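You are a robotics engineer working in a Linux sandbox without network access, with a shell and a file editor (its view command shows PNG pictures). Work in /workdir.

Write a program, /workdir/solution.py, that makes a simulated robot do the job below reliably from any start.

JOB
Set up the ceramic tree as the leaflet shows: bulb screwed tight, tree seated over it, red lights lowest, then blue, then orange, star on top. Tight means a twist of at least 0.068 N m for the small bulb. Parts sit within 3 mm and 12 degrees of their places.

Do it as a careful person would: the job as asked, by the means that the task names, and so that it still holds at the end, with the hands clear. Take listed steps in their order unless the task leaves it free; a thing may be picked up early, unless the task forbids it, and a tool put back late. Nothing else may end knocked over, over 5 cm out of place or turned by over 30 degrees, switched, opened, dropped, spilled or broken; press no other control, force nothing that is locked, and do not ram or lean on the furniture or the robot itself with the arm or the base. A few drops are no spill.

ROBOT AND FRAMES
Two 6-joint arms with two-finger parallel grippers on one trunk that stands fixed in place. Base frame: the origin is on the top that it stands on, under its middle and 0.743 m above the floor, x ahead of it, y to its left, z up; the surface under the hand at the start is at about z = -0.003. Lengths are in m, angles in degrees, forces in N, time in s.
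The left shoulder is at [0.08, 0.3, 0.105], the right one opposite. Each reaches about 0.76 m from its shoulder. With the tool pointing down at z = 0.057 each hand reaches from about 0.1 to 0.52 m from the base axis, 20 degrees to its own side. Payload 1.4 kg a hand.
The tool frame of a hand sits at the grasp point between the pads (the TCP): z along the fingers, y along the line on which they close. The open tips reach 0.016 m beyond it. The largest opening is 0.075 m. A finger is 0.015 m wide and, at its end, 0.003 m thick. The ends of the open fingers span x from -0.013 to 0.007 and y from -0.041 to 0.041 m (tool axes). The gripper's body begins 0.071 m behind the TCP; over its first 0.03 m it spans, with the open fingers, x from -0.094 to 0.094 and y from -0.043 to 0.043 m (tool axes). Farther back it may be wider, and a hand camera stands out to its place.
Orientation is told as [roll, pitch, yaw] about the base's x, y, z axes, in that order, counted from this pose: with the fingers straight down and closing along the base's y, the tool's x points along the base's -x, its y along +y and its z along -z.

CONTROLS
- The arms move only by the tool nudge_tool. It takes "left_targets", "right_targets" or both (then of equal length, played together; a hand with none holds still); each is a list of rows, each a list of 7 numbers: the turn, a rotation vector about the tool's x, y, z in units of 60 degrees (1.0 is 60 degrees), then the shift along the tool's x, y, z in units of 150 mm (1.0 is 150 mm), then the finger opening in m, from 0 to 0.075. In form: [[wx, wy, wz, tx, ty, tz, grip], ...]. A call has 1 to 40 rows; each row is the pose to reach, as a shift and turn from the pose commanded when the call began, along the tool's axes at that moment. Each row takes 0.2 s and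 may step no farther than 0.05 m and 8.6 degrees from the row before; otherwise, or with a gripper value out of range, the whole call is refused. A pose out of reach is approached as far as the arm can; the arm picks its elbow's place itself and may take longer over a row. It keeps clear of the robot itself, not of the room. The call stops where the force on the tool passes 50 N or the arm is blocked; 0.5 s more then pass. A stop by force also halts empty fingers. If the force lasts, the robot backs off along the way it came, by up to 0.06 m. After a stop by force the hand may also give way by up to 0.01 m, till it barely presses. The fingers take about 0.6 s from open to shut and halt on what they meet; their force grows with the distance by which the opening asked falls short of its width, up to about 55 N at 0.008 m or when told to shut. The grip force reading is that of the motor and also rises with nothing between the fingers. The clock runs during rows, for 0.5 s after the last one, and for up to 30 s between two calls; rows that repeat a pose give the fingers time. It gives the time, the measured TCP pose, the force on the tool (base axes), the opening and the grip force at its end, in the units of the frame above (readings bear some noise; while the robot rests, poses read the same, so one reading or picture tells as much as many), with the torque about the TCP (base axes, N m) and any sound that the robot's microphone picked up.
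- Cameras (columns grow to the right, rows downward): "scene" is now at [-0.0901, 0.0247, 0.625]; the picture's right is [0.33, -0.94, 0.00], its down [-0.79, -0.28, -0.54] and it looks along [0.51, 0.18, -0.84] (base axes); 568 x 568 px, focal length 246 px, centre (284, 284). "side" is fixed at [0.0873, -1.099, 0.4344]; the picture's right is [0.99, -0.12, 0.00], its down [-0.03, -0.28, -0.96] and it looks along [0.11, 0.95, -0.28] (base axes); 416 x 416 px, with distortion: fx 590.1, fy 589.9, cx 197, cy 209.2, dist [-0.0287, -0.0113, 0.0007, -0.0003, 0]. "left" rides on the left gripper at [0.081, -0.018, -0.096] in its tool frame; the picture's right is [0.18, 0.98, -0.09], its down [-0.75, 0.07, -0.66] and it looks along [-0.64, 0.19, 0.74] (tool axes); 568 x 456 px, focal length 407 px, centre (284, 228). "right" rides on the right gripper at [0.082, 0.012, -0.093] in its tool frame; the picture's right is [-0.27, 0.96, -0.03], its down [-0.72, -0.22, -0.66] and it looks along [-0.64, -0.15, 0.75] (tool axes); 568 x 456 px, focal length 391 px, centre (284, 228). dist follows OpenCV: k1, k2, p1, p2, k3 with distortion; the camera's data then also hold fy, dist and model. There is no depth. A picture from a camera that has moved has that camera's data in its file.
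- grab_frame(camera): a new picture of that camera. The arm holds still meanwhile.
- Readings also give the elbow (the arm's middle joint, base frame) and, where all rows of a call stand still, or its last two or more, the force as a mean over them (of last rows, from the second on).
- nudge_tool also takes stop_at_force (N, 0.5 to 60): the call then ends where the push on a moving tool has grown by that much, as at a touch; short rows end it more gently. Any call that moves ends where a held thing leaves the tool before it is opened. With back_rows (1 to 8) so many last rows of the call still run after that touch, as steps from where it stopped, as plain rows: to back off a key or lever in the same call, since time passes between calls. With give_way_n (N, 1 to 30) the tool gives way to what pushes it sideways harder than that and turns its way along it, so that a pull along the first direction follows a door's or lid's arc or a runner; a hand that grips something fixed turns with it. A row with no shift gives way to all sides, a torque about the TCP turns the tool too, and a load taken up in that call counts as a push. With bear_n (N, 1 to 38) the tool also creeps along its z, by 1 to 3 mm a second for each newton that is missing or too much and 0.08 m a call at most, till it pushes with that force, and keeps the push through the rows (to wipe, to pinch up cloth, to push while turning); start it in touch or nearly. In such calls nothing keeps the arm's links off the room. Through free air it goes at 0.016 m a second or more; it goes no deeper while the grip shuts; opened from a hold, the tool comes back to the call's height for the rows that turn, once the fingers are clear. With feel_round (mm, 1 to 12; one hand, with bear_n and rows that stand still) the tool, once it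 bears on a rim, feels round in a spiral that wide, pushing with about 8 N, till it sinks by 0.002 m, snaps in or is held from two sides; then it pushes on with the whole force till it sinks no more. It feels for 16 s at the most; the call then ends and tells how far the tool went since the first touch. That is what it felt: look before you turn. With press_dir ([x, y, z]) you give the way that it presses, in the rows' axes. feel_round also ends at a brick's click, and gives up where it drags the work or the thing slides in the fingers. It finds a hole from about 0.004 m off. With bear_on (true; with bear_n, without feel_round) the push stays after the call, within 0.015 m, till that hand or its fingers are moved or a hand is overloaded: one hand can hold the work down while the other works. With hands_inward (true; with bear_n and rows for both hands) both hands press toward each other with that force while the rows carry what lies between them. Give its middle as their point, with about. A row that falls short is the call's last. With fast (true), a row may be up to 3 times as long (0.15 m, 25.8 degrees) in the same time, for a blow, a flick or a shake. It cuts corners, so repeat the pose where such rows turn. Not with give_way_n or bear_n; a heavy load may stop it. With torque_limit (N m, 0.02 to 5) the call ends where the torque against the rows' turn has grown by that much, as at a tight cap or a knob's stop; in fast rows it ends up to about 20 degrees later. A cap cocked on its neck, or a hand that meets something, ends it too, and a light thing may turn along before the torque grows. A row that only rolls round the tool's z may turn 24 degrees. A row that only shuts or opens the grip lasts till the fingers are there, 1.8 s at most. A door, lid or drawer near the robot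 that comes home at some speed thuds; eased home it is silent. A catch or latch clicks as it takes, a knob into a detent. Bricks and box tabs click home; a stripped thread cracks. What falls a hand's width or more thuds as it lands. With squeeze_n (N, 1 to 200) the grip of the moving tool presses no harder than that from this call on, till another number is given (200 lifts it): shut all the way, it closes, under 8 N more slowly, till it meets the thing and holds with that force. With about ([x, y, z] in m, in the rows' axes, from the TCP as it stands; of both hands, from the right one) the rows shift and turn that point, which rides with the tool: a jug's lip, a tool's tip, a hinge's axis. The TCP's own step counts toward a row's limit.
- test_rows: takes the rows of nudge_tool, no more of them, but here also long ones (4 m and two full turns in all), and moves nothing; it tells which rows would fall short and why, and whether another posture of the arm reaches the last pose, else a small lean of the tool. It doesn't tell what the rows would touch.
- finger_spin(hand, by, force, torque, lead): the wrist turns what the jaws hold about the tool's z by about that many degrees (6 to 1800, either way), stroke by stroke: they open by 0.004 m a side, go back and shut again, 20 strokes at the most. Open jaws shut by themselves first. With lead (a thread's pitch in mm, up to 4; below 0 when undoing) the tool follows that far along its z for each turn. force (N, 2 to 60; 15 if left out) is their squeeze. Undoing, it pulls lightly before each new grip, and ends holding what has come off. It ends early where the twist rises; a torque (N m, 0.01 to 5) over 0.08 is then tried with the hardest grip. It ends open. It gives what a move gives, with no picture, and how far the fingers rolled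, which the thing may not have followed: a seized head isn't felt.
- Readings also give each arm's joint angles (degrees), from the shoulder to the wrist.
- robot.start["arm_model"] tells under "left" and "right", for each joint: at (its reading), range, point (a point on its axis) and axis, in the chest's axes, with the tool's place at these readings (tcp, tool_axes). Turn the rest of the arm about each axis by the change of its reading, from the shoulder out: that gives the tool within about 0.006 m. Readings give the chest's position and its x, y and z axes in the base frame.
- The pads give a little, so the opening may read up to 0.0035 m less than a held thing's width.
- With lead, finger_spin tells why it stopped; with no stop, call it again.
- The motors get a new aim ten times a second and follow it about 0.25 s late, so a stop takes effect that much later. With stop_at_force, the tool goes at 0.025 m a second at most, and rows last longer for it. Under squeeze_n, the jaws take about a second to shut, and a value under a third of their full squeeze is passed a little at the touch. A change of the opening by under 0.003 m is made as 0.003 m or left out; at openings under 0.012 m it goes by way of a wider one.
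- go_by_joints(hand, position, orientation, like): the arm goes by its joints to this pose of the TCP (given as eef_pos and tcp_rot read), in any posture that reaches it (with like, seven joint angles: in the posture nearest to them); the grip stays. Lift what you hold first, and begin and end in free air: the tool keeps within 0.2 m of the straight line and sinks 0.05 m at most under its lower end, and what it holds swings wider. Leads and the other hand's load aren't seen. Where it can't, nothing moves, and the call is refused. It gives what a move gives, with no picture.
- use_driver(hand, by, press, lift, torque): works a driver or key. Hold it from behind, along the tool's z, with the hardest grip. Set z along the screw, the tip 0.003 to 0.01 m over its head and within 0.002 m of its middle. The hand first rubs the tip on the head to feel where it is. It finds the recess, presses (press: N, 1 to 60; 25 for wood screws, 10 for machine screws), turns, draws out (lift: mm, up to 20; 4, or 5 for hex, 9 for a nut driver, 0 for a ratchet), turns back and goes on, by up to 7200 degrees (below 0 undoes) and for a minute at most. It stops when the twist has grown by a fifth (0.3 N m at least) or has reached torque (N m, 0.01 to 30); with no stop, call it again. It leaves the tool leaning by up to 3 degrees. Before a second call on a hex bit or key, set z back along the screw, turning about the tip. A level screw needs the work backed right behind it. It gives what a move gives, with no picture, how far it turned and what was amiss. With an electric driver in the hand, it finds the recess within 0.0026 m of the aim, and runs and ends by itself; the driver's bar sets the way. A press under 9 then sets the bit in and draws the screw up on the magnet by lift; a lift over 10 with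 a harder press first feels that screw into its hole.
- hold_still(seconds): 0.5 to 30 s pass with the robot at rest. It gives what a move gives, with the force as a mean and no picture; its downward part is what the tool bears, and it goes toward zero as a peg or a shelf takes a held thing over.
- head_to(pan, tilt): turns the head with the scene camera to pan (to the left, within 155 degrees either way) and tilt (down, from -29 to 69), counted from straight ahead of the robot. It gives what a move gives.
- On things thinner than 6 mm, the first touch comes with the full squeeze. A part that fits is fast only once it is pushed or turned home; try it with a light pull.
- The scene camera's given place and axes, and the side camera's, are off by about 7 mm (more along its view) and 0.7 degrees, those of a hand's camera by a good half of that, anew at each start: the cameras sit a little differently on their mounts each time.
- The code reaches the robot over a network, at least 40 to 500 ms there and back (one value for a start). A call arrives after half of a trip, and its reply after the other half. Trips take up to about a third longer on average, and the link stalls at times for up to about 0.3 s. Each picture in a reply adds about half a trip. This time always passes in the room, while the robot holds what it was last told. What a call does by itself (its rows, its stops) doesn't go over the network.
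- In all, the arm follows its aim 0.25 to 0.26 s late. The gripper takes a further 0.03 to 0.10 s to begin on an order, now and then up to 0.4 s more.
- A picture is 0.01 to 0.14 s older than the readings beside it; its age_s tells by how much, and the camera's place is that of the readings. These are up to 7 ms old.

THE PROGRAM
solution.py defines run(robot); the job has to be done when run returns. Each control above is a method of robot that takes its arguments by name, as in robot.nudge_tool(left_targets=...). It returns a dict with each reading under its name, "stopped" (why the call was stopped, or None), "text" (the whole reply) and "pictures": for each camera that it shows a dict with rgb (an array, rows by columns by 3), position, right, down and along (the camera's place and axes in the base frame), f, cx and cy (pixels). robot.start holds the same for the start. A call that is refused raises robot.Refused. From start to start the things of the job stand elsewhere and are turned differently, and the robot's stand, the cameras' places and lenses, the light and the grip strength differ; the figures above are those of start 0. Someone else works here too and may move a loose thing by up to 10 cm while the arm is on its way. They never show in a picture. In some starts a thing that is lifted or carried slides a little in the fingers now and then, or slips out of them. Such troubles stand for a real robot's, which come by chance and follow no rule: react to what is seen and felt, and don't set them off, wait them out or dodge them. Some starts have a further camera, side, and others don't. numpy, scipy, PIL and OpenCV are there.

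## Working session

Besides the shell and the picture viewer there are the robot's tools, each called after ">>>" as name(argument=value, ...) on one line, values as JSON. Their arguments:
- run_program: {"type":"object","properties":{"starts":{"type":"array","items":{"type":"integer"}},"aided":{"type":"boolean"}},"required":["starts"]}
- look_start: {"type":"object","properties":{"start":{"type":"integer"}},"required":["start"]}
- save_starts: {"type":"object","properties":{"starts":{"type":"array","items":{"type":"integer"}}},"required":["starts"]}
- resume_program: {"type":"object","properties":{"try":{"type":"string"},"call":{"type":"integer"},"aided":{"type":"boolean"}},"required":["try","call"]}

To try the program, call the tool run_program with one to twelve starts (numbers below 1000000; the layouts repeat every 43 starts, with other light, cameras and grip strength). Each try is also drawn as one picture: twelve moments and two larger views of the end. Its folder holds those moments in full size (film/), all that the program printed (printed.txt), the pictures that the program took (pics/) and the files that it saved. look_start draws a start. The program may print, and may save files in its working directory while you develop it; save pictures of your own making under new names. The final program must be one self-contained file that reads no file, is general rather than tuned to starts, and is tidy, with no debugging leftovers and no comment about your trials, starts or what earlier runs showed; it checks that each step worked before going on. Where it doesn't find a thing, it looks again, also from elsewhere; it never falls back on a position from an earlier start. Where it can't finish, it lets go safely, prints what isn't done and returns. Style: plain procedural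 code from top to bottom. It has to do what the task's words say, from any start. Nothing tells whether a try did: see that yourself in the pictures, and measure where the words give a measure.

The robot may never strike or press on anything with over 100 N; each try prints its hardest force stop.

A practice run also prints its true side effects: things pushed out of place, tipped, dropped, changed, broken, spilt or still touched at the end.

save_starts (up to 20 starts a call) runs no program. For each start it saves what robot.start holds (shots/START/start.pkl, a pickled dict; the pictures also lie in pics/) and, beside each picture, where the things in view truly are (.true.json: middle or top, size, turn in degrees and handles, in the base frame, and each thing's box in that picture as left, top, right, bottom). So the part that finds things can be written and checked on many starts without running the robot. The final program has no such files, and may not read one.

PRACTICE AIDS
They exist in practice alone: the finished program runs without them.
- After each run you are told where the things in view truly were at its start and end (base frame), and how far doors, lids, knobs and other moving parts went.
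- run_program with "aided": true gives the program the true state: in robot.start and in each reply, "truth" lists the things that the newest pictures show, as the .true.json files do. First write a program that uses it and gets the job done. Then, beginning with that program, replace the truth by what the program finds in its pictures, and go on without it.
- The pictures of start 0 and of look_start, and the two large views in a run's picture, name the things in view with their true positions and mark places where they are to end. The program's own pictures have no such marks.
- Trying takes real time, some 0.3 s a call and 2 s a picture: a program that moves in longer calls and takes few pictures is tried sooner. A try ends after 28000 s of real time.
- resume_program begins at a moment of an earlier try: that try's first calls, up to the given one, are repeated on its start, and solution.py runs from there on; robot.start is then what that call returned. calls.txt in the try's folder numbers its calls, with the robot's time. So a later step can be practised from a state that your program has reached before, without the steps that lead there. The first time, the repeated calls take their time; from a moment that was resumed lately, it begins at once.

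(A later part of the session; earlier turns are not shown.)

```bash
cd /workdir && cat src/h_room.py src/i_look.py
```

```text
# ---------------------------------------------------------------- finding the big things with the head camera

GRID = np.stack(np.meshgrid(np.arange(0.02, 0.85, 0.006), np.arange(-0.7, 0.75, 0.006), [0.0], indexing="ij"), -1)[:, :, 0]
CARD = turn(1, 28 * DEG)  # the leaflet leans back from its lower edge
LEAFLET = [part(carry(CARD, oblong(210, 148.5, 0, 8)[:, [2, 0, 1]] + (0, 0, 151)), "white", reverse=0.6, solid=False)]


def on_table(mm, degrees):
    """The doubt about a thing that stands flat."""
    return doubt_of(np.array([mm, mm, 0.1]), np.array([0.05, 0.05, degrees]))


def disc(radius):
    return cv2.getStructuringElement(cv2.MORPH_ELLIPSE, (2 * int(radius) + 1,) * 2)


def from_above(view, image, height):
    """A picture laid out over GRID at a height above the table."""
    points = carry(inv(view.pose), GRID + UP * (table_height() + height))
    return sample(image.astype(np.float32), pixels(view, points))


def at_height(view, uv, height):
    """The points that pixels show, if they lie at this height above the table."""
    eye, ray = view.pose[:3, 3], rays(view, uv) @ view.pose[:3, :3].T
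    return eye + ray * (table_height() + height - eye[2]) / np.minimum(ray[..., 2:], -0.05)


def best_places(score, count):
    tops = np.argwhere(score >= ndimage.maximum_filter(score, 15))
    return [GRID[i, j] for i, j in sorted(tops, key=lambda at: -score[tuple(at)])[:count]]


def blob_score(view, colour, height, inner, outer):
    """How much a disc about each place stands out, on all sides, from what is round it."""
    image = cv2.GaussianBlur(from_above(view, view.log @ STANDS_OUT[colour], height), (0, 0), 1)
    score = 0
    for a in np.arange(16) * np.pi / 8:
        within, beyond = (ndimage.shift(image, np.array([np.cos(a), np.sin(a)]) * r / 0.006, order=0, mode="nearest")
                          for r in (inner, outer))
        score = score + (within - beyond) / (np.abs(within - beyond) + 0.12)
    return score * (1 - from_above(view, covered(view, hiders(view)), height))


def best_fit(view, parts, anchors, doubt, thing=None):
    """Of several poses on the table, the one from which the shape fits the picture best: (fit, pose)."""
    others = hiders(view, thing)
    fits = [fit_shape(view, parts, as_seen(view, shift(0, 0, table_height()) @ T), doubt, others) for T in anchors]
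    fit = max(filter(None, fits), key=lambda f: f.count * f.share ** 2, default=None)
    if fit is None:
        return None, None
    T = view.pose @ scaled(fit.pose, size())
    return fit, shift(*at_height(view, pixels(view, fit.pose[:3, 3]), 0)[:2], 0) @ turn(2, heading(T[:, 0]))


def table_colour(view):
    near = (length(GRID - (0.25, 0, 0)) < 0.3) & (from_above(view, covered(view, hiders(view)), 0) == 0)
    return np.median(from_above(view, view.log, 0)[near], axis=0)


def tree_guesses(view):
    """Places and turns at which bright spots lie like the tree's cups round something dark or green."""
    free = 1 - covered(view, hiders(view))
    spots = cv2.morphologyEx(view.log @ np.float32(STANDS_OUT["white"]), cv2.MORPH_TOPHAT, disc(5))
    spots = np.clip(cv2.dilate(cv2.GaussianBlur(spots, (0, 0), 1), disc(1)), 0, 0.6) * free
    green = np.clip((view.log - table_colour(view)) @ STANDS_OUT["green"], 0, 0.5) * free
    body = sum(cv2.GaussianBlur(from_above(view, green, z), (0, 0), 3) for z in (0.02, 0.06, 0.1))
    if S.leaflet is not None:
        body *= from_above(view, covered(view, [(LEAFLET, inv(view.pose) @ S.leaflet, 0)]), 0) == 0
    scores = np.zeros((12,) + body.shape)
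    for cups in CUPS.values():
        level = from_above(view, spots, cups[0][2] * MM * size())
        for k, score in enumerate(scores):
            for cup in carry(turn(2, k * 7.5 * DEG), cups) * MM * size():
                score += ndimage.shift(level, -cup[:2] / 0.006, order=0) * body
    return [shift(*at) @ turn(2, yaw * DEG) for at in best_places(scores.max(0), 5) for yaw in range(0, 90, 15)]


def find_big(view, thing):
    """Looks for the base, the board or the tree all over the table."""
    if thing.kind == "base":
        yaw = heading(pose_of(thing)[:, 0])
        guesses = [shift(*at) @ turn(2, yaw) for at in best_places(blob_score(view, "white", 0.012, 0.045, 0.078), 6)]
    elif thing.kind == "board":
        guesses = [shift(*at) @ turn(2, yaw * DEG) for yaw in range(0, 360, 18)
                   for at in best_places(blob_score(view, "wood", 0.012, 0.065, 0.145), 2)]
    else:
        guesses = tree_guesses(view)
    fit, T = best_fit(view, SHAPES[thing.kind], guesses, on_table(16, 7) + doubt_of(np.array([0, 0, 12]), 0.5))
    S.log("find_big", thing.kind, fit and fit.share, fit and T[:2, 3] / MM)  # DEV
    if fit is not None and fit.share > (0.45 if thing.kind == "tree" else 0.55):
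        set_pose(thing, None, T, on_table(15, 5))
        track(view, thing)
        thing.sure = False


def find_leaflet(view):
    """The pose of the middle of the leaflet's lower edge, or None."""
    ink = cv2.morphologyEx(view.log.mean(-1), cv2.MORPH_BLACKHAT, disc(4)) > 0.3
    ink = ink & (cv2.dilate(covered(view, hiders(view)), disc(4)) == 0)
    guesses = []
    for at in best_places(ndimage.gaussian_filter(from_above(view, ink, 0.15), 12, mode="constant"), 2):
        places = GRID[length(GRID - at + 0.07 * unit(at)) < 0.26]
        for yaw in np.arange(-60, 61, 3) * DEG:
            T = shift(0, 0, table_height()) @ turn(2, yaw)
            edges = outline(view, LEAFLET, inv(view.pose) @ shift(*places.mean(0)) @ T, spacing=14)
            if len(edges.points) > 8:
                uv = pixels(view, carry(inv(view.pose), carry(T, edges.points)[:, None] + places))
                score = edge_strength(view, edges, uv, 2.5).mean(0)
                guesses.append((score.max(), shift(*places[score.argmax()]) @ turn(2, yaw)))
    guesses = [T for _, T in sorted(guesses, key=lambda guess: -guess[0])[:8]]
    parts = [part(LEAFLET[0].corners / MM / size(), "white", reverse=0.6, solid=False)]
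    fit, T = best_fit(view, parts, guesses, on_table(12, 2) + doubt_of(np.array([0, 0, 8]), 1))
    S.fits.append(("leaflet", fit))  # DEV
    return shift(0, 0, table_height()) @ T if fit is not None and fit.share > 0.45 else None


def find_bottles(view):
    """The feet of other things that stand on the table."""
    shapes = hiders(view)
    if S.leaflet is not None:
        shapes.append((LEAFLET, inv(view.pose) @ S.leaflet, 0))
    known = cv2.dilate(covered(view, shapes), disc(2))
    off = cv2.GaussianBlur(view.log, (0, 0), 1) - table_colour(view)
    light = off.mean(-1)
    foreign = np.maximum(length(off - light[..., None]) / (0.09 + 0.07 * np.abs(light)), light / 0.35)
    foreign = np.clip(np.maximum(foreign, -light / 0.85) * 2 - 1.3, 0, 1) * (1 - known)
    feet = GRID.reshape(-1, 1, 3) + UP * table_height()
    away = unit((feet - view.pose[:3, 3]) * (1, 1, 0))
    across, column = np.cross(UP, away), feet + UP * np.linspace(0.01, 0.11, 6)[:, None]

    def at(image, points):
        return sample(image.astype(np.float32), np.swapaxes(pixels(view, carry(inv(view.pose), points)), 0, 1)
                      .reshape(-1, GRID.shape[1], 2)).reshape(-1, *GRID.shape[:2], *image.shape[2:])

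    def side(radius):
        step = length(at(view.log, column + across * (radius - 0.005)) - at(view.log, column + across * (radius + 0.005)))
        return np.minimum(step / 0.35, 1).mean(0)

    sides = np.max([np.sqrt(side(r) * side(-r)) for r in (0.02, 0.026, 0.032, 0.038, 0.045)], axis=0)
    body = np.mean([at(foreign, column + across * r).mean(0) for r in (-0.012, 0, 0.012)], axis=0)
    before = at(foreign, feet - away * np.array([0.045, 0.06, 0.075])[:, None]).mean(0)
    score = sides * body * (1 - before) * (length(GRID) > 0.25)
    for hand in SIDE:
        score *= length((GRID - shoulder(hand))[..., :2]) > 0.15
    if S.leaflet is not None:
        score *= carry(inv(S.leaflet), GRID)[..., 0] < 0.22
    bottles = []
    for foot in best_places(score, 6):
        near = [length((foot - other) * (1, 1, 0)) < 0.07 for other in bottles]
        if score[length(GRID - foot) < 1e-6][0] > 0.42 and not any(near):
            bottles.append(foot + UP * table_height())
    S.dbg = score  # DEV
    return bottles


# ---------------------------------------------------------------- getting about and looking with the hands

def solids_of(thing):
    T, s = pose_of(thing), size() * MM
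    if thing.kind == "board":
        return [box(T @ shift(0, 0, BOARD[2] * s / 2), BOARD * (s, s, s / 2))]
    if thing.kind == "base":
        return [cone(spot_on(thing, (0, 0, z)), height * s, r0 * s, r1 * s)
                for z, height, r0, r1 in [(0, 14, 62, 60), (14, 16, 53, 46), (30, 13, 11, 11)]
                ] + [box(T @ shift(0, 0, 34 * s), (22 * s, 22 * s, 5 * s))]
    if thing.kind == "tree":
        cups = [cone(spot_on(thing, (x, y, z - 12)), 12 * s, 8 * s, 8 * s) for x, y, z in sum(CUPS.values(), [])]
        return cups + [cone(spot_on(thing, (0, 0, z0)), (z1 - z0) * s, r0 * s, r1 * s)
                       for z0, z1, r0, r1 in BRANCHES + [(163, 187, 10.4, 10.4)]]
    if thing.kind == "star":
        return [box(T @ shift(0, 0, 40.5 * s), (22 * s, 6 * s, 21 * s)), rod(T[:3, 3], spot_on(thing, (0, 0, 20)), 5 * s)]
    rods = [(6, 20, 6.8), (29, 36, 11.1), (40, 47, 6.8)] if thing.kind == "bulb" else [(2, 36, 2.6), (15, 27, 6.2)]
    return [rod(spot_on(thing, (0, 0, z0)), spot_on(thing, (0, 0, z1)), r * s) for z0, z1, r in rods]


def things_solids(without=()):
    return [solid for thing in S.things if thing not in without for solid in solids_of(thing)]


def room_solids(hand):
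    """The rest of the robot, the leaflet, the wall behind it and the other things on the table, made a bit bigger."""
    solids = robot_solids(hand) + [rod(foot, foot + UP * 0.22, 0.055) for foot in S.bottles]
    if S.leaflet is not None:
        solids += [box(S.leaflet @ CARD @ shift(0.04, 0, 0.15), (0.052, 0.225, 0.165)),
                   box(S.leaflet @ shift(0.1, 0, 0), (0.11, 0.225, 0.03)),
                   box(S.leaflet @ shift(0.39, 0, 0), (0.2, 1.5, 1.5))]
    return solids


def all_solids(hand, without=()):
    return room_solids(hand) + things_solids(list(without) + riders(hand))


def balls_of(kind, T):
    """Balls round a thing that has the pose T."""
    along = {"tree": [(25, 25), (65, 55), (110, 48), (150, 20)], "star": [(3, 3), (14, 6), (38.5, 23)],
             "bulb": [(6.5, 6.6), (15, 7), (31, 11.1), (44, 9)]}.get(kind, [(2.4, 2.4), (17, 6.5), (25, 6), (34, 4.5)])
    balls = [(0, 0, z, r) for z, r in along]
    if kind == "tree":
        balls += [(*at, 14) for at in lathe([(62, 14)], count=16)] + [(*at, 14) for at in lathe([(36, 14)], count=8)]
    balls = np.array(balls) * MM * size()
    return np.c_[carry(T, balls[:, :3]), balls[:, 3]]


def load_of(hand):
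    for thing in riders(hand):
        return balls_of(thing.kind, inv(tool_at(hand)) @ pose_of(thing))


def travel(hand, goal):
    """Takes the arm to a posture, round whatever is in the way; the other arm, if it is idle, goes aside first."""
    arm = S.arm[hand]
    if not joint_room(hand, goal) > -2 * DEG:
        raise Trouble("the %s hand can't reach" % hand)
    if not S.arm[OTHER[hand]].busy and not is_parked(OTHER[hand]):
        arm.busy = [arm.joints]
        try:
            park(OTHER[hand])
        finally:
            arm.busy = []
    way = find_way(hand, arm.joints, goal, all_solids(hand), max(arm.opening, arm.grip), load_of(hand))
    if not follow(hand, way[1:], pace=0.4 if arm.weight else 0.6 if riders(hand) else 0.9, still=2):
        raise Trouble("the %s arm was stopped on its way" % hand)


def is_parked(hand):
    return np.abs(S.arm[hand].joints - parked(hand)).max() < 5 * DEG


def park(hand):
    if not is_parked(hand):
        travel(hand, parked(hand))


def set_grip(hand, opening, **options):
    S.arm[hand].grip = opening
    return note(S.robot.nudge_tool(**{hand + "_targets": [[0, 0, 0, 0, 0, 0, opening]]}, **options))


def in_sight(hand, tools, points, opening, solids):
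    """For each pose of the tool, which of the points its camera would see."""
    view, cameras = S.arm[hand].view, tools @ mount_of(hand)
    local = carry(inv(cameras), points)
    uv = pixels(view, local)
    fingers = cv2.dilate(covered(view, [(hand_shape(opening), inv(mount_of(hand)), 0)]), disc(3))
    seen = in_picture(view, uv, 12) & (local[..., 2] > 0.06) & (sample(fingers, np.clip(uv, -9, 999)) == 0)
    i, j = np.nonzero(seen)
    line = points[j, None] + (cameras[i, :3, 3] - points[j])[:, None] * np.geomspace(0.04, 0.8, 9)[:, None]
    for solid in solids:
        near = length(np.cross(unit(line[:, -1] - line[:, 0]), solid[1] - line[:, 0])) < solid[2]
        hidden = distance_to(solid, line[near].reshape(-1, 3)).reshape(-1, 9).min(1, initial=1) < 0
        seen[i[near][hidden], j[near][hidden]] = False
    return seen


def screens(hand, target):
    """The solids that may come between a hand's camera and a thing."""
    other, solids = S.arm[OTHER[hand]], things_solids([target] + riders(hand))
    if other.busy:
        solids += [rod(at, at, r) for at, r in zip(*robot_balls(OTHER[hand], other.busy[-1], other.opening))]
    return solids


def facing(ahead):
    """Turns that take the z axis to these directions."""
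    return turn(2, heading(ahead)) @ turn(1, np.arccos(unit(ahead)[..., 2]))


def vantage(hand, points, distances, earlier=(), target=None, steep=(40, 85), gap=0.03):
    """The posture that shows the points best, and its worth.

    earlier lists views as (camera's place, which points it showed); a new direction is worth more than an old one."""
    arm, count, draw = S.arm[hand], 4000, S.random.uniform
    wanted = 0.3 ** sum((shown for _, shown in earlier), np.zeros(len(points)))
    aims = points[S.random.choice(len(points), (count, 2), p=wanted / wanted.sum())].mean(1)
    ahead = (turn(2, draw(0, 2 * np.pi, count)) @ turn(1, draw(*steep, count) * DEG))[:, :3, 0]
    in_camera = facing(rays(arm.view, np.c_[draw(200, 370, count), draw(90, 230, count)]))
    cameras = (shift(*(aims - ahead * draw(*distances, (count, 1))).T) @ facing(ahead)
               @ turn(2, draw(0, 2 * np.pi, count)) @ inv(in_camera))
    q = joints_for(hand, cameras @ inv(mount_of(hand)))
    q = q[joint_room(hand, q) > 6 * DEG][:350]
    if len(q):
        q = q[clearance(hand, q, all_solids(hand), arm.opening, load_of(hand), far=gap) >= gap]
    if not len(q):
        return None, 0.0
    tools = tool_at(hand, q)
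    eyes = (tools @ mount_of(hand))[:, None, :3, 3]
    worth = in_sight(hand, tools, points, arm.opening, screens(hand, target)) * wanted
    for eye, shown in earlier:
        worth *= np.where(shown, np.minimum(1.3 * np.sin(angle_between(eyes - points, eye - points)), 1), 1)
    worth = (worth * np.minimum(distances[1] / length(eyes - points), 1) ** 2).mean(1)
    worth /= 1 + 0.4 * length((q - arm.joints) * REACH)
    return q[worth.argmax()], worth.max()


def wobble(thing):
    """How far a thing may have moved since it was last seen, without anything being amiss."""
    if thing.on in SIDE:
        pads = hold_on(thing) @ shift(0, 0, 0.009)
        return doubt_of(np.array([0.1, 0.01, 0.1]), np.array([0.05, 0.3, 0.05]), scaled(pads, 1 / size()))
    if thing.kind in LANDMARKS:
        return doubt_of(np.array([0.08, 0.08, 0.005]), np.array([0.003, 0.003, 0.1]))
    return doubt_of(np.array([0.1, 0.1, 0.1]), 0.35, middle_of(thing))


def look(hand, target=None):
    """Takes a picture with a hand's camera and brings up to date all that it shows."""
    arm = S.arm[hand]
    view = arm.view = take_picture(hand)

    def order(thing):
        return thing.kind not in LANDMARKS, angle_between(as_seen(view, pose_of(thing))[:3, 3], (0, -0.2, 1))

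    def track_all(things, amounts):
        return {thing: track(view, thing, [amount * wobble(thing) for amount in amounts(thing)]) for thing in things}

    unsure = [thing for thing in S.things if not thing.sure]
    things = [thing for thing in sorted(S.things, key=order) if thing not in unsure and thing.on not in unsure]
    view.shown = track_all(things, lambda thing: (1, 300, 2500)[:2 + (thing is target or thing.kind in LANDMARKS)])
    around = [thing for thing in things if thing.on != hand and view.shown[thing] is not None]
    if len(around) > 1 and not any(view.shown[thing] for thing in around):  # the camera itself may be elsewhere
        before = S.x.copy(), S.P.copy()
        S.P[arm.drift, arm.drift] += DEG ** 2
        again = track_all(around, lambda thing: [1])
        S.log("relocate", list(again.values()))  # DEV
        if list(again.values()).count(True) > 1:
            view.shown.update(again)
        else:
            S.x, S.P = before
    for thing in things:
        if view.shown[thing] is False and thing.fit.worth > -0.17:
            view.shown[thing] = None
        thing.misses = 0 if view.shown[thing] else thing.misses + (view.shown[thing] is False)
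    return view


def go_and_look(points, distances, earlier, target=None, hands=SIDE, **options):
    """Moves the empty hand that sees the points best and looks; adds the view to the list of earlier ones."""
    for attempts_left in (2, 1, 0):
        offers = {hand: vantage(hand, points, distances, earlier, target, **options) for hand in hands if not riders(hand)}
        hand = max(offers, key=lambda name: offers[name][1])
        try:
            if offers[hand][1] <= 0:
                raise Trouble("no place to look from")
            travel(hand, offers[hand][0])
            break
        except Trouble:
            if not attempts_left:
                raise
            distances = distances[0], 1.25 * distances[1]
    shown = in_sight(hand, tool_at(hand)[None], points, S.arm[hand].opening, screens(hand, target))[0]
    earlier.append((camera_at(hand)[:3, 3], shown))
    return look(hand, target)
```

```bash
cd /workdir && cat src/j_find.py src/k_grasp.py
```

```text
# ---------------------------------------------------------------- finding things with the hands' cameras

def best_guess(views, thing, guesses):
    """Gives the thing the guess (carrier, pose, doubt) that the views bear out best; tells how each view went."""
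    before, best = (S.x, S.P), None
    for guess in guesses:
        S.x, S.P = before[0].copy(), before[1].copy()
        set_pose(thing, *guess)
        score, verdicts = 0.0, []
        for view in views:
            verdicts.append(track(view, thing))
            if verdicts[-1] is not None:
                score += thing.fit.count * (thing.fit.share - 0.5) - 0.3 * min(thing.fit.surprise, 30)
            if not verdicts[0]:
                break
        if best is None or (bool(verdicts[0]), score) > best[0]:
            best = (bool(verdicts[0]), score), verdicts, S.x, S.P, thing.on, thing.anchor
    _, verdicts, S.x, S.P, thing.on, thing.anchor = best
    return verdicts


def hue_of(rgb):
    """0 for red, 60 for yellow, -120 for blue."""
    return np.arctan2(3 ** 0.5 * (rgb[1] - rgb[2]), 2 * rgb[0] - rgb[1] - rgb[2]) / DEG


HUES = {"red": (-30, 10), "orange": (10, 32), "star": (30, 65), "blue": (-165, -95), "bulb": (-180, 180)}


def spots_of(view, kind):
    """The pixels of each patch that may be a thing of this kind that isn't known yet."""
    image = cv2.GaussianBlur(view.log @ np.float32(STANDS_OUT[SHAPES[kind][-1].colour]), (0, 0), 1.5)
    rise = cv2.morphologyEx(image, cv2.MORPH_TOPHAT, np.ones((45, 45) if kind in LIGHTS else (75, 75)))
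    grounds = [SHAPES[name] for name in (("board",) if kind == "bulb" else LANDMARKS)]
    shapes = [shape for shape in hiders(view) if shape[0] not in grounds]
    if S.leaflet is not None:
        shapes.append((LEAFLET, inv(view.pose) @ S.leaflet, 0))
    rise *= 1 - cv2.dilate(covered(view, shapes), disc(3))
    spots = []
    for level in (0.6, 0.35, 0.2):
        labels, count = ndimage.label(cv2.morphologyEx(np.uint8(rise > level), cv2.MORPH_OPEN, disc(3)))
        for label in range(1, count + 1):
            inside = labels == label
            cloud = np.argwhere(inside)[:, ::-1]
            places = np.array([at_height(view, cloud.mean(0), z) for z in np.arange(0.02, 0.26, 0.02)])
            possible = np.r_[True, gap_at(places[1:], solids_of(the("tree"))) < 0.03]  # on the table or on the tree
            distance = length(places - view.pose[:3, 3])
            area = len(cloud) * (distance / view.f / MM) ** 2 / (1 if kind in LIGHTS else 3)
            if ((possible & (area > 55) & (area < 560) & (distance < 0.45)).any()
                    and HUES[kind][0] < hue_of(np.median(view.rgb[inside], axis=0)) < HUES[kind][1]
                    and all(length(cloud.mean(0) - other.mean(0)) > 6 for other in spots)):
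                spots.append(cloud)
    return spots


def over_board(point, margin=0.0):
    return (np.abs(point_of(inv(pose_of(the("board"))), point))[:2] < BOARD[:2] * MM * size() + margin).all()


def guesses_for(view, kind, cloud):
    """The ways in which a thing may stand or lie, so as to show as this patch."""
    s, middle, poses = size() * MM, shift(0, 0, MIDDLE[kind] * MM), []
    for on_board in (True, False):
        at = at_height(view, cloud.mean(0), (MIDDLE[kind] + 4 * on_board) * s)
        if over_board(at, -0.006) == on_board:
            doubt = doubt_of(np.array([4, 4, 0.6]), np.array([9 - 6 * on_board] * 2 + [10 if kind == "star" else 1]), middle)
            poses += [(shift(*at) @ turn(2, yaw * DEG), doubt) for yaw in range(0, 180, 20 if kind == "star" else 180)]
        flat = at_height(view, cloud, (GIRTH[kind] + BOARD[2] * on_board) * s)
        if over_board(flat.mean(0), -0.006) == on_board:
            along = heading(np.linalg.eigh(np.cov(flat.T))[1][:, -1])
            doubt = doubt_of(np.array([4, 0.5, 5]), np.array([4, 18, 1]), middle)
            poses += [(shift(*flat.mean(0)) @ turn(2, along + yaw * DEG) @ turn(0, np.pi / 2), doubt)
                      for yaw in range(90, 450, 24 if kind == "star" else 60)]
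    return [(None, shift(0, 0, -table_height()) @ T @ shift(0, 0, -MIDDLE[kind] * s), doubt) for T, doubt in poses]


WANTED = {"star": 1, **dict.fromkeys(LIGHTS, 4), "bulb": 1}


def missing():
    return [kind for kind, count in WANTED.items() if len(all_of(kind)) < count]


def leaning_guesses(view, kind, cloud, others):
    """The ways in which a thing may lean, at the place where this patch and one in another view meet."""
    eye, ray = view.pose[:3, 3], view.pose[:3, :3] @ rays(view, cloud.mean(0))
    meetings = []
    for other in others:
        for patch in other.spots.get(kind, []):
            both = np.c_[ray, -other.pose[:3, :3] @ rays(other, patch.mean(0))]
            far = np.linalg.lstsq(both, other.pose[:3, 3] - eye, rcond=None)[0]
            meetings.append((length(eye + both @ far - other.pose[:3, 3]), *(eye + ray * far[0] - UP * table_height())))
    miss, x, y, z = min(meetings, default=(1, 0, 0, 0))
    if miss > 3 * MM or not 0 < z < 0.27:
        return []
    doubt = doubt_of(3, np.array([18, 18, 1]), shift(0, 0, MIDDLE[kind] * MM))
    return [(None, shift(x, y, z) @ turn(2, yaw * DEG) @ turn(1, tilt * DEG) @ shift(0, 0, -MIDDLE[kind] * MM * size()), doubt)
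            for tilt, step in [(0, 360), (35, 60), (75, 45), (105, 45)] for yaw in range(0, 360, step)]


def find_small(view, earlier):
    """Adds the lights, bulb and star that a view shows together with at least one of the earlier ones."""
    view.spots = {}
    for kind in missing():
        view.spots[kind] = spots_of(view, kind)
        for cloud in view.spots[kind]:
            known = [pixels(view, (as_seen(view, pose_of(thing)) @ middle_of(thing))[:3, 3]) for thing in all_of(kind)]
            if kind in missing() and all(length(cloud - uv).min() > 3 for uv in known):
                if not add_small(view, earlier, kind, guesses_for(view, kind, cloud)):
                    add_small(view, earlier, kind, leaning_guesses(view, kind, cloud, earlier))


def add_small(view, earlier, kind, guesses):
    """Adds a thing if a view and most of the earlier ones bear out one of the guesses."""
    if not guesses:
        return False
    at = point_of(guesses[0][1], (0, 0, MIDDLE[kind] * MM))
    others = [other for other in earlier[::-1] if in_picture(other, pixels(other, point_of(inv(other.pose), at)), -40)]
    if not others:
        return False
    thing = new_thing(kind, *guesses[0])
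    before = S.x.copy(), S.P.copy()
    verdicts = best_guess([view] + others[:5], thing, guesses)
    on_its_tip = pose_of(thing)[2, 2] < -0.6
    if not verdicts[0] or verdicts.count(True) < max(2, 2 * verdicts.count(False)) or on_its_tip:
        S.x, S.P = before
        forget(thing)
        return False
    S.log("found", kind, thing.number, verdicts, pose_of(thing)[:3, 3] / MM, "tilt", round(angle_between(pose_of(thing)[:3, 2], UP) / DEG))  # DEV
    middle = spot_on(thing, (0, 0, MIDDLE[kind]))
    if over_board(middle):
        ride_on(thing, the("board"))
    elif middle[2] > 0.04 and gap_at(middle, solids_of(the("tree"))) < 0.04:
        ride_on(thing, the("tree"))
    return True


def survey(middle, radius, most):
    """Looks over a part of the table from all sides, till nothing is missing or for so many views."""
    points = GRID[::5, ::5][length(GRID[::5, ::5] - middle * (1, 1, 0)) < radius] + UP * (table_height() + 0.008)
    points += [UP * 0.018 * over_board(point, 0.002) for point in points]
    if length((pose_of(the("tree"))[:3, 3] - middle)[:2]) < radius and the("tree").on:
        points = np.r_[points, marks_of(the("tree")) + UP * 0.015]
    views, earlier = [], []
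    try:
        while len(views) < most and len(points) and missing():
            view = keep_view(go_and_look(points, (0.19, 0.28), earlier))
            find_small(view, views)
            views.append(view)
    finally:
        S.spare_slots += [view.slot for view in views]


def marks_of(thing):
    """Points all over a thing, for choosing views of it."""
    if thing.kind == "board":
        points = np.r_[oblong(*BOARD, 2), HOLES]
    elif thing.kind == "tree":
        points = sum(CUPS.values(), [(0, 0, 187), (0, 0, 165)])
    elif thing.kind == "base":
        points = lathe([(61, 8), (25, 38), (8, 43)], count=6)
    else:
        points = lathe([(3, 0), (GIRTH[thing.kind], MIDDLE[thing.kind]), (3, 1.65 * MIDDLE[thing.kind])], count=4)
    return carry(pose_of(thing), np.array(points) * MM * size())


def settle(thing):
    """Looks at the base, board or tree from close by, till two views agree on how it is turned."""
    period, yaws = {"base": (90, range(-40, 50, 10)), "board": (180, (0, 90, 180, 270)), "tree": (90, [0])}[thing.kind]
    earlier, last = [], None
    for _ in range(6):
        thing.sure = False
        view = go_and_look(marks_of(thing), (0.18, 0.26), earlier, thing, steep=(35, 75), gap=0.035)
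        T = shift(*pose_of(thing)[:2, 3], 0) @ turn(2, heading(pose_of(thing)[:, 0]))
        if best_guess([view], thing, [(None, T @ turn(2, yaw * DEG), on_table(8, 5)) for yaw in yaws])[0]:
            yaw = heading(pose_of(thing)[:, 0])
            S.log("settle", thing.kind, view.camera, round(yaw / DEG))  # DEV
            if last is not None and abs(wrap(yaw - last, period * DEG)) < 5 * DEG:
                for each in [thing] + riders(thing):
                    each.sure, each.misses = True, 0
                return
            last = yaw
    forget(thing)


def find_landmarks():
    """Finds whichever of base, board and tree aren't known, and what else stands on the table."""
    things = all_of(*LANDMARKS)
    for pan in (None, 0, 30, -30):
        if any(is_away(thing) for thing in things):
            for hand in SIDE:
                park(hand)
            if pan is not None:
                note(S.robot.head_to(pan=pan, tilt=55))
            view = take_picture("scene")
            if S.leaflet is None:
                S.leaflet = find_leaflet(view)
            for thing in filter(is_away, things):
                find_big(view, thing)
            S.bottles = find_bottles(view)
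        for thing in things:
            if not (thing.sure or is_away(thing) or is_away(the("tree"))):
                settle(thing)
    for thing in filter(is_away, things):
        raise Trouble("the %s was not found" % thing.kind)


# ---------------------------------------------------------------- choosing how to hold a thing and where to take it
# A hold is the tool's pose in the thing's frame. Costs are in rough units; inf means that it can't be done.

LIFT = {"tree": 0.07, "star": 0.022, "bulb": 0.024, **dict.fromkeys(LIGHTS, 0.022)}  # how far it goes straight up
LENGTH = {"bulb": GLASS[-1][1], **dict.fromkeys(LIGHTS, HEAD[-1][1])}
TO_TAKE, TO_LET_GO = 0.010, 0.006  # how much wider than a thing the fingers open
STAR_SPAN = 44.1  # between its two side points
EXTRA_MOVE, AWKWARD = 2.5, 12


def width_of(kind, hold):
    if kind == "star" and abs(hold[0, 1]) > 0.7:
        return STAR_SPAN * MM * size()
    return (LENGTH[kind] if kind in LENGTH and abs(hold[2, 1]) > 0.7 else 2 * GIRTH[kind]) * MM * size()


def holds_for(kind):
    """Holds across a thing, with each lean of the tool, and end to end, with their costs."""
    spots = {  # height on the thing, turn about it, x and z of the point between the pads, cost
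        "tree": [(176, 0, 0, 5, 0)], "bulb": [(32, 0, 0, 8, 0), (32, 0, 0, 11, 0.5)],
        "star": [(41, 0, 0, 7, 0), (46, 0, 0, 10, 0.4), (45.7, 90, 1, 11.5, 3)],
    }.get(kind, [(21, 0, 1, 10, 0), (23, 0, 1, 11.5, 0.3), (25, 0, 1, 12.5, 1.2), (20, 0, -1, 12.5, 0.4), (20, 0, 3, 12.5, 0.4)])
    holds, costs = [], []
    for (height, spin, x, z, cost), lean in itertools.product(spots, range(-130, 131, 10)):
        holds.append(shift(0, 0, height * MM * size()) @ turn(2, spin * DEG) @ turn(1, np.pi + lean * DEG)
                     @ shift(-x * MM, 0, -z * MM))
        end_on = np.exp(-((lean - 38) / 14) ** 2) * (kind in LIGHTS)  # the camera would look along its axis
        costs.append(cost + 1.5 * end_on + 0.004 * abs(lean) + 2 * (kind == "bulb" and lean != 0))
    for way in (1, -1) if kind in LENGTH else ():
        holds.append(shift(0, 0, LENGTH[kind] * MM * size() / 2) @ turn(0, way * np.pi / 2) @ shift(0, 0, -0.011))
        costs.append(3)
    return np.array(holds), np.array(costs)


def spins_for(kind, giving):
    """The turns about its own axis that make no difference to a thing."""
    step = {"star": (180, 90), "tree": (10, 90)}.get(kind, (15, 7.5))[giving]
    return turn(2, np.arange(0, 360, step) * DEG)


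def work_cost(hand, tools, opening, lift, without, sights):
    """What it costs to go down to, and up from, each pose of the tool, while seeing some points."""
    shape, tools = tools.shape[:-2], tools.reshape(-1, 4, 4)
    raised = shift(0, 0, np.array([0, 0.5, 1]) * lift)[:, None] @ tools
    q = joints_for(hand, raised)
    room = joint_room(hand, q).min(0)
    cost = np.where(room > 2.5 * DEG, 1.5 * np.clip(1 - room / (14 * DEG), 0, 1) ** 2, np.inf)
    things = things_solids(without)
    for level, solids in [(0, things), (2, things), (1, things), (1, room_solids(hand))]:
        left = np.flatnonzero(np.isfinite(cost))
        if len(left):
            gap = clearance(hand, q[level, left], solids, opening, tip_slack=0.007, far=0.01) / MM
            cost[left] += np.where(gap > -1.5, (np.maximum(9 - gap, 0) / 5.5) ** 2 + AWKWARD * (gap < 1.2), np.inf)
    left = np.flatnonzero(np.isfinite(cost))
    if len(left):
        cost[left] += 1 - in_sight(hand, raised[2, left], sights, opening, things).mean(1)
    return cost.reshape(shape)


def cost_table(kind, T, holds, without, giving):
    """The cost of taking a thing from the pose T, or of giving it up there, by hand, hold and spin."""
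    tools = T @ spins_for(kind, giving) @ holds[:, None]
    heights = (165, 187) if kind == "tree" else (13, 16) if giving else (13, 1.5 * MIDDLE[kind])
    sights = carry(T, lathe([(4, z) for z in heights], count=3) * MM * size())
    openings = np.array([width_of(kind, hold) for hold in holds]) + (TO_LET_GO if giving else TO_TAKE)
    table = np.zeros((2,) + tools.shape[:2])
    for (k, hand), opening in itertools.product(enumerate(SIDE), set(openings)):
        table[k, openings == opening] = work_cost(hand, tools[openings == opening], opening, LIFT[kind], without, sights)
    return table


def seat_pose(seat):
    return footing(seat, S.x)


def seats_for(kind):
    """The places where things of this kind belong."""
    if kind in ("bulb", "tree"):
        on, places = the("base"), [(0, 0, 29.5 if kind == "tree" else 36)]
    else:
        on, places = the("tree"), [(x, y, z - STEM[-1][1]) for x, y, z in CUPS.get(kind, [(0, 0, 187)])]
    return [Record(name=(kind, k), on=on, anchor=shift(*np.array(place) * MM)) for k, place in enumerate(places)]


def free_spots(thing):
    """Places on the table where there is room for a thing."""
    spots = GRID[::3, ::3].reshape(-1, 3)
    spots = spots[(spots[:, 0] > 0.14) & (length(spots) < 0.5) & (length((spots - pose_of(thing)[:3, 3])[:, :2]) < 0.35)]
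    solids = things_solids([thing]) + room_solids("left") + room_solids("right")
    return spots[gap_at(spots + UP * (table_height() + 0.01), solids) > (0.09 if thing.kind == "tree" else 0.05)]


def stops_for(thing):
    """Places where a thing can be put down in order to take it anew: holes of the board, free spots on the table."""
    kind, board, stops = thing.kind, the("board"), []
    for x, y, z in {"tree": [], "bulb": [BULB_HOLE], "star": HOLES + [STAR_HOLE]}.get(kind, HOLES):
        if gap_at(spot_on(board, (x, y, z + 10)), things_solids([thing, board])) > 0.016:
            stops.append(Record(name=None, on=board, anchor=shift(x * MM, y * MM, (z - STEM[-1][1]) * MM)))
    lying = shift(0, 0, GIRTH[kind] * MM * size()) @ turn(0, np.pi / 2) @ shift(0, 0, -MIDDLE[kind] * MM)
    for x, y, _ in S.random.permutation(free_spots(thing))[:24]:
        T = shift(x, y, 0) @ turn(2, S.random.uniform(0, 2 * np.pi))
        stops.append(Record(name=None, on=None, anchor=T if kind == "tree" else T @ lying))
    return stops


def hold_on(thing):
    return inv(pose_of(thing)) @ tool_at(thing.on)


def plan_moves(thing, seats, stops=()):
    """For each seat, the first move on the cheapest way there, by up to two stops."""
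    kind = thing.kind
    holds, hold_costs = holds_for(kind)
    if thing.on in SIDE:
        holds, hold_costs = np.r_[holds, [hold_on(thing)]], np.r_[hold_costs, 0]
        taking = np.full((2, len(holds), 1), np.inf)
        taking[list(SIDE).index(thing.on), -1] = 0
    else:
        taking = cost_table(kind, pose_of(thing), holds, [thing], False)
        taking += S.random.uniform(0, 0.5 * thing.tries, taking.shape[:2] + (1,))
    places = list(seats) + list(stops)
    giving = np.array([cost_table(kind, seat_pose(place), holds, [thing], bool(place.name)).min(2) for place in places])
    first = (taking.min(2) + hold_costs + giving).reshape(len(places), -1)
    step = (giving[:, None] + giving + hold_costs).min((2, 3)) + EXTRA_MOVE
    step[:len(seats)] = np.inf
    np.fill_diagonal(step, 0)
    total = first.min(1)[:, None] + (step[:, :, None] + step).min(1)
    moves = []
    for goal in range(len(seats)):
        place = total[:, goal].argmin()
        hand, hold = divmod(first[place].argmin(), len(holds))
        moves.append(Record(thing=thing, cost=total[place, goal], hand=list(SIDE)[hand], to=places[place],
                            hold=spins_for(kind, False)[taking[hand, hold].argmin()] @ holds[hold], seat=seats[goal]))
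    return moves


def share_out(things, seats):
    """Straight moves that give each thing a seat of its own as cheaply as can be, the cheapest first."""
    moves = [plan_moves(thing, seats) for thing in things]
    costs = np.array([[min(move.cost, 7 + 0.001 * min(move.cost, 99)) for move in row] for row in moves])
    chosen = [moves[i][j] for i, j in zip(*linear_sum_assignment(costs))]
    return sorted(chosen, key=lambda move: min(move.cost, 7) + 2 * move.thing.tries)


def taking_cost(thing, without=()):
    holds, hold_costs = holds_for(thing.kind)
    return (cost_table(thing.kind, pose_of(thing), holds, [thing, *without], False).min((0, 2)) + hold_costs).min()


def apart(a, b):
    """The level distance between two poses."""
    return length((a - b)[:2, 3])


def move_aside(thing, other, distance):
    """The cheapest move that takes a thing this far from another one."""
    stops = [stop for stop in stops_for(thing) if apart(seat_pose(stop), pose_of(other)) > distance
             and apart(seat_pose(stop), pose_of(the("base"))) > 0.15]
    moves = plan_moves(thing, stops) if stops else []
    return min(moves, key=lambda move: move.cost + EXTRA_MOVE * (move.to.on is None), default=Record(cost=np.inf))


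def next_move(things, seats):
    """The next move toward filling the seats; where none is good, one that makes room."""
    moves = []
    for move in share_out(things, seats):
        if move.cost > 4.5:
            move = plan_moves(move.thing, [move.seat], stops_for(move.thing))[0]
        if move.cost < AWKWARD:
            return move
        moves.append(move)
    for thing in things if things[0].on not in SIDE else ():
        reach = {other: 0.2 if other.kind == "tree" else 0.08 for other in all_of(*ORDER)
                 if other is not thing and other.on in (None, the("board"))}
        near = sorted((other for other in reach if apart(pose_of(other), pose_of(thing)) < reach[other]),
                      key=lambda other: apart(pose_of(other), pose_of(thing)) / reach[other])
        if taking_cost(thing, near) < taking_cost(thing) - EXTRA_MOVE:
            for other in near:
                move = move_aside(other, thing, reach[other])
                if move.cost < AWKWARD:
                    return move
    return min(moves, key=lambda move: move.cost)


def move_for_tree():
    """Seats the tree, but first takes away what would then be hard to get at under its branches."""
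    tree, seat = the("tree"), seats_for("tree")[0]
    near = [thing for thing in all_of("star", *LIGHTS) if apart(pose_of(thing), seat_pose(seat)) < 0.15]
    if tree.on is None:
        before, tree.on, tree.anchor = tree.anchor, seat.on, seat.anchor
        hemmed_in = [thing for thing in near if taking_cost(thing) > 3]
        tree.on, tree.anchor = None, before
        for thing in hemmed_in:
            move = move_aside(thing, seat.on, 0.15)
            if move.cost < AWKWARD:
                return move
    return next_move([tree], [seat])
```

```bash
cd /workdir && cat src/l_skills.py
```

```text
# ---------------------------------------------------------------- taking and putting

def glide(hand, goal, free=True, pace=0.2):
    """Takes the tool slowly along a straight line."""
    now = tool_at(hand)
    move = move_size(inv(now) @ goal)
    shares = np.linspace(0, 1, int(length(move[:3]) / 0.012) + 2)[1:, None]
    way = joints_for(hand, now @ small_move(shares * move))
    if (joint_room(hand, way) < -1.5 * DEG).any():
        raise Trouble("the %s hand can't reach" % hand)
    if not follow(hand, list(way), free=free, pace=pace):
        raise Trouble("the %s hand was stopped" % hand)


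def standoff(hand, T):
    """A roomy pose near T, with a free straight line between the two."""
    arm = S.arm[hand]
    ways = unit(np.r_[[UP, UP / 2 - T[:3, 2]], lathe([(0.7, 1), (1, 0.3)], count=8)])
    poses = shift(*(ways[:, None] * np.array([0, 0.008, 0.016, 0.027, 0.04])[:, None]).T) @ T
    q = joints_for(hand, poses)
    gap = clearance(hand, np.nan_to_num(q).reshape(-1, 6), all_solids(hand), max(arm.opening, arm.grip), load_of(hand))
    gap = np.where(joint_room(hand, q) > 2 * DEG, gap.reshape(q.shape[:2]), -1)
    worth = np.minimum(gap, 0.022) - 0.03 * length((poses - T)[..., :3, 3]) - 0.03 * length((poses - T)[..., :2, 3])
    worth[1:][np.minimum.accumulate(gap[1:]) < min(gap[0, 0] - 0.0005, 0.006)] = -2
    return poses[np.unravel_index(worth.argmax(), worth.shape)]


def views_of(hand, thing):
    """Looks with a hand, and with the other one if that is watching; tells what each made of the thing."""
    return [look(eye, thing).shown[thing] for eye in (OTHER[hand], hand) if eye == hand or S.arm[eye].busy]


def confirm(hand, thing):
    """Looks, and makes sure that the pictures don't speak against the thing being where it should be."""
    if thing.on == hand and not is_holding(hand, thing):
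        raise Trouble("the %s has left the fingers" % thing.kind)
    verdicts = views_of(hand, thing)
    if False in verdicts and True not in verdicts:
        raise Trouble("the %s is not seen where it was" % thing.kind)


def is_holding(hand, thing):
    return S.arm[hand].width > width_of(thing.kind, hold_on(thing)) - 0.0065


SQUEEZE = {"tree": 45, "bulb": 14}


def take(hand, thing, hold):
    """Goes down round a thing, with its eye on it, and grips it."""
    kind, width = thing.kind, width_of(thing.kind, hold)
    planned, pads = pose_of(thing) @ hold, (0, 0, 0.011)

    def goal(lift):
        off = miss_of(planned, pose_of(thing) @ hold, pads)
        if length(off[:3]) > 0.012 or angle_between(pose_of(thing)[:3, 2], (planned @ inv(hold))[:3, 2]) > 12 * DEG:
            raise Trouble("the %s has moved" % kind)
        return shift(*off[:3] + UP * lift) @ planned

    thing.taken_from = pose_of(thing)
    set_grip(hand, width + TO_TAKE)
    travel(hand, joints_for(hand, standoff(hand, goal(0.022))))
    confirm(hand, thing)
    glide(hand, goal(0.022))
    confirm(hand, thing)
    for lift, within in [(0.008, (1.5, 1.5, 2.5)), (0, (1.3, 1.3, 1))]:
        edge_to(hand, goal(lift), pads, np.array(within), 2.5, 3)
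        confirm(hand, thing)
    edge_to(hand, goal(0), pads, np.array([1.6, 1.6, 1.2]), 3, 2)
    S.log("take", kind, thing.number, "miss", miss_of(tool_at(hand), goal(0), pads) / U6)  # DEV
    if length(miss_of(tool_at(hand), goal(0), pads)[:3]) > 0.0045:
        raise Trouble("the fingers don't get round the %s" % kind)
    set_grip(hand, 0, squeeze_n=SQUEEZE.get(kind, 20))
    S.log("  width", S.arm[hand].width / MM, width / MM, "force", S.reply[hand + "_gripper_force"])  # DEV
    if not -0.0065 < S.arm[hand].width - width < 0.003:
        set_grip(hand, width + TO_TAKE)
        raise Trouble("the fingers did not get hold of the %s" % kind)
    pinch(hand, thing)
    if kind == "tree":
        S.arm[hand].weight, start = 5.0, tool_at(hand)
        for lift in (0.018, 0.03):
            glide(hand, shift(0, 0, lift) @ start)
    lift_off(hand, LIFT[kind] - 0.03 * (kind == "tree"))
    confirm(hand, thing)


def pinch(hand, thing):
    """Notes that a thing now rides on a hand, squarely between the pads."""
    jog(thing.on)
    ride_on(thing, hand)
    pads = inv(thing.anchor) @ shift(0, 0, 0.011)
    unsettle(thing, doubt_of(np.array([0.5, 2, 0.5]), np.array([3, 2, 3]), scaled(pads, 1 / size())))
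    x = with_changes()
    T = inv(tool_at(hand, x=x)) @ pose_of(thing, x)
    if abs(pads[2, 1]) < 0.7:
        assume_zero(np.c_[point_of(T, (0, 0, pads[2, 3]))[:, 1], T[:, 1, 2]], [0.25 * MM, 1.2 * DEG])
    S.arm[hand].opening = width_of(thing.kind, pads)


def jog(thing, amount=40):
    """Notes that a big thing, and what it stands on, may have been pushed a little."""
    if thing in S.things:
        unsettle(thing, amount * wobble(thing))
        jog(thing.on, amount)


def lift_off(hand, height):
    """Straight up, then away to where there is room."""
    for share in (1, 0.6, 0.3):
        if joint_room(hand, joints_for(hand, shift(0, 0, share * height) @ tool_at(hand))) > -DEG:
            glide(hand, shift(0, 0, share * height) @ tool_at(hand), False, 0.12)
            break
    glide(hand, standoff(hand, tool_at(hand)))


def let_go(hand, thing, carrier):
    arm, width = S.arm[hand], width_of(thing.kind, hold_on(thing))
    if arm.weight:
        arm.weight = 0.0
        send(hand, [arm.joints], pace=0.15)
    ride_on(thing, carrier)
    set_grip(hand, width + TO_LET_GO)


def post_watch(hand, goals, points, target):
    """Brings the other hand's camera to where it sees some points while this hand works at the goals."""
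    arm, other, big = S.arm[hand], OTHER[hand], target.kind == "tree"
    arm.busy = [arm.joints] + list(joints_for(hand, np.array(goals)))
    own_view = ((goals[-1] @ mount_of(hand))[:3, 3], np.full(len(points), not big))
    try:
        go_and_look(points, (0.15, 0.24) if big else (0.13, 0.2), [own_view], target, steep=(10, 45), gap=0.022)
        S.arm[other].busy = [S.arm[other].joints]
    except Trouble as e:
        S.log("no watch", e)  # DEV
        park(other)
    finally:
        arm.busy = []


def bring(hand, thing, place, steps):
    """Brings a held thing over its place and down by steps (height, allowed miss sideways), looking at each."""
    kind = thing.kind
    costs = cost_table(kind, seat_pose(place), hold_on(thing)[None], [thing], True)[list(SIDE).index(hand), 0]
    if not np.isfinite(costs.min()):
        raise Trouble("the %s can't be put there as it is held" % kind)
    spin = spins_for(kind, True)[costs.argmin()]
    lead = (0, 0, 0) if seat_pose(place)[2, 2] > 0.5 else (0, 0, MIDDLE[kind] * MM * size())

    def goal(lift):
        return shift(0, 0, lift) @ seat_pose(place) @ spin @ hold_on(thing)

    def check():
        confirm(hand, thing)
        if place.on and place.on.misses > 1:
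            raise Trouble("the %s is not seen where it was" % place.on.kind)

    level_view = angle_between((goal(0) @ mount_of(hand) - seat_pose(place))[:3, 3], UP) > 48 * DEG
    if place.on and (kind == "tree" or level_view or thing.tries):
        points = lathe([(61, -20), (70, 25)], count=8) if kind == "tree" else lathe([(4, 13), (4, 23)], count=4)
        post_watch(hand, [goal(LIFT[kind]), goal(0), goal(0.015)], carry(seat_pose(place), points * MM * size()), thing)
    travel(hand, joints_for(hand, standoff(hand, goal(LIFT[kind]))))
    check()
    glide(hand, goal(LIFT[kind]))
    check()
    for k, (lift, within) in enumerate(steps):
        allowed = np.array([within, within, max(1.5, lift / 15)])
        for attempt in range(3):
            edge_to(hand, goal(lift * MM), point_of(inv(hold_on(thing)), lead), allowed, 2.5, 3, free=k == 0)
            check()
            miss = miss_of(tool_at(hand), goal(lift * MM), point_of(inv(hold_on(thing)), lead))[:3] / MM
            S.log("  bring", kind, lift, miss, "slip", move_size(inv(thing.anchor) @ inv(hold_on(thing))) / U6, np.array(S.reply[hand + "_force"]), S.arm[hand].weight or "")  # DEV
            if length(miss / allowed) < 1.4:
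                break
            if attempt and miss[2] < -1.5 * allowed[2] or attempt == 2 and length(miss / allowed) > 2.2:
                raise Trouble("the %s does not go into its place" % kind)
    return spin


STEPS = {"tree": [(60, 3), (35, 3), (13, 1.2), (5, 1.5), (0, 2)], "bulb": [(10, 1), (4, 1.5), (0, 2)]}


def put(hand, thing, place):
    """Puts a held thing in its place, and checks that it stays there."""
    kind = thing.kind
    steps = STEPS.get(kind, [(15, 0.8), (8, 1.3), (1.5, 1.6)]) if place.on else [(8, 3), (1.5 * (kind != "tree"), 4)]
    spin = bring(hand, thing, place, steps)
    if kind in STEPS and place.on:
        glide(hand, shift(0, 0, -0.003) @ tool_at(hand), False)
    let_go(hand, thing, place.on)
    jog(place.on)
    if kind == "tree":
        doubt = doubt_of(1.5, np.array([0.7, 0.7, 3]))
    else:
        doubt = doubt_of(np.array([0.5, 0.5, 1.5]), 4) if place.on else doubt_of(2, 5, middle_of(thing))
    set_pose(thing, place.on, place.anchor @ spin, doubt)
    thing.checked = not place.name
    views_of(hand, thing)
    lift_off(hand, 0.022)
    confirm(hand, thing)
    S.arm[OTHER[hand]].busy = []
    S.log("put", kind, move_size(inv(seat_pose(place) @ spin) @ pose_of(thing)) / U6)  # DEV


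def put_aside(hand, thing):
    """Sets a held thing down on the table, without relying on how exactly it sits in the fingers."""
    spots, load, S.at_work = free_spots(thing), load_of(hand), (hand, thing)
    if not len(spots):
        raise Trouble("there is no room for the %s on the table" % thing.kind)
    if thing.kind == "tree":
        low = hold_on(thing)
    else:
        low = shift(0, 0, max((load[:, 2] + load[:, 3]).max(), 0.024)) @ turn(1, np.pi)
    tools = shift(*(spots + UP * table_height()).T)[:, None] @ turn(2, np.arange(0, 360, 20) * DEG) @ low
    cost = work_cost(hand, tools, S.arm[hand].opening + TO_TAKE, 0.03, [thing], spots[:1])
    cost += 8 * length(spots - thing.taken_from[:3, 3])[:, None]
    cost += 40 * np.maximum(0.18 - length(spots - pose_of(the("base"))[:3, 3]), 0)[:, None]
    T = tools[np.unravel_index(cost.argmin(), cost.shape)]
    S.log("put aside", thing.kind, T[:3, 3] / MM, cost.min())  # DEV
    travel(hand, joints_for(hand, shift(0, 0, 0.03) @ T))
    glide(hand, T, False, 0.12)
    let_go(hand, thing, None)
    lift_off(hand, 0.04)
    S.at_work = None


def carry_out(move):
    hand, thing, S.inspected = move.hand, move.thing, False
    S.log("move", thing.kind, thing.number, hand, move.to.name, "cost", move.cost, "lean", round(wrap(np.arctan2(-move.hold[2, 0], move.hold[2, 2]) - np.pi) / DEG))  # DEV
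    S.at_work = hand, thing
    if thing.on != hand:
        take(hand, thing, move.hold)
    put(hand, thing, move.to)
    S.at_work = None


# ---------------------------------------------------------------- screwing the bulb in

TIGHT = 0.068  # N m
HOME, PITCH = 29.3, 2.8  # the height of the bulb's foot on the base when it is home, and its thread's pitch (mm)


def bulb_height():
    return (inv(pose_of(the("base"))) @ pose_of(the("bulb")))[2, 3] / MM / size()


def over_bulb(yaw, lift=0.0):
    """Tool poses that grip the bulb from above, on the socket's axis."""
    x, y, z = spot_on(the("base"), (0, 0, np.clip(bulb_height(), HOME, 37) + MIDDLE["bulb"]))
    return shift(x, y, z + 0.008 + lift) @ turn(2, yaw) @ turn(1, np.pi)


def best_swing():
    """The hand, and the falling yaws of its tool, for the longest free stroke round the bulb."""
    yaws, best = np.arange(360, -150, -7.5) * DEG, (0, None, None)
    for hand in SIDE:
        cost = work_cost(hand, over_bulb(yaws), 0.038, 0.025, [the("bulb")], marks_of(the("base")))
        for first, count in itertools.product(range(48), range(5, 22)):
            worth = count / (2 + cost[first:first + count].max())
            if worth > best[0]:
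                best = worth, hand, yaws[first:first + count]
    if not best[0]:
        raise Trouble("no hand has room to turn the bulb")
    return best[1:]


def twist_on(hand, count):
    return np.mean([note(S.robot.hold_still(seconds=0.5))[hand + "_ft_torque"][2] for _ in range(count)])


def screw_in():
    """Turns the bulb stroke by stroke with a light grip that slips on it, then harder, till the twist is enough.

    The hand presses down meanwhile, so that the base stays where it is."""
    bulb, base = the("bulb"), the("base")
    hand, yaws = best_swing()
    S.at_work = hand, bulb
    opening = 2 * GIRTH["bulb"] * MM * size() + 0.013

    def swing(angles, press=0.0):
        if not follow(hand, list(joints_for(hand, over_bulb(angles, -press))), free=not press, still=2):
            raise Trouble("the hand was stopped while it turned")

    set_grip(hand, opening)
    travel(hand, joints_for(hand, standoff(hand, over_bulb(yaws[0], 0.025))))
    confirm(hand, bulb)
    glide(hand, over_bulb(yaws[0], 0.025))
    confirm(hand, bulb)
    glide(hand, over_bulb(yaws[0]))
    swing(yaws[:4])
    idle = twist_on(hand, 6)  # what the wrist's own friction shows as
    swing(yaws[3::-1])
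    squeeze, turned, hard = 6.0, 0.0, False
    for _ in range(40):
        confirm(hand, bulb)
        to_go = (bulb_height() - HOME) / PITCH * 360
        stroke = yaws[:4 if hard else int(np.clip(to_go + 40, 60, 150) / 7.5) + 1]
        edge_to(hand, over_bulb(yaws[0]), (0, 0, 0.008), np.array([1, 1, 2]), 2, 3)
        set_grip(hand, 0, squeeze_n=squeeze)
        swing(stroke, np.clip(squeeze, 6, 16) * MM)
        twist = twist_on(hand, 2) - idle
        if twist > 0.04:
            twist = twist_on(hand, 6) - idle
        set_grip(hand, opening)
        jog(base, 400)
        unsettle(bulb, doubt_of(np.array([0.2, 0.2, 1]), 1))
        confirm(hand, bulb)
        turned += stroke[0] - stroke[-1]
        S.log("stroke", round(turned / DEG), "squeeze", squeeze, "twist", twist, "idle", idle, "height", bulb_height())  # DEV
        if twist > TIGHT + 0.05 and bulb_height() < HOME + 3:
            S.tight = True
            break
        if twist > TIGHT + 0.05:  # it binds before it is down: back out and start the thread anew
            set_grip(hand, 0, squeeze_n=squeeze + 8)
            swing(stroke[::-1], 0.008)
            set_grip(hand, opening)
        else:
            swing(stroke[::-1])
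        hard = twist > 0.04
        squeeze = min(1.4 * max(squeeze, 8), 30) if hard else 6 + 3 * (turned > 850 * DEG) + 3 * (turned > 1200 * DEG)
    if not S.tight:
        raise Trouble("the bulb does not get tight")
    base.sure = False  # it may have turned with the bulb
    lift_off(hand, 0.03)
    S.at_work = None
```

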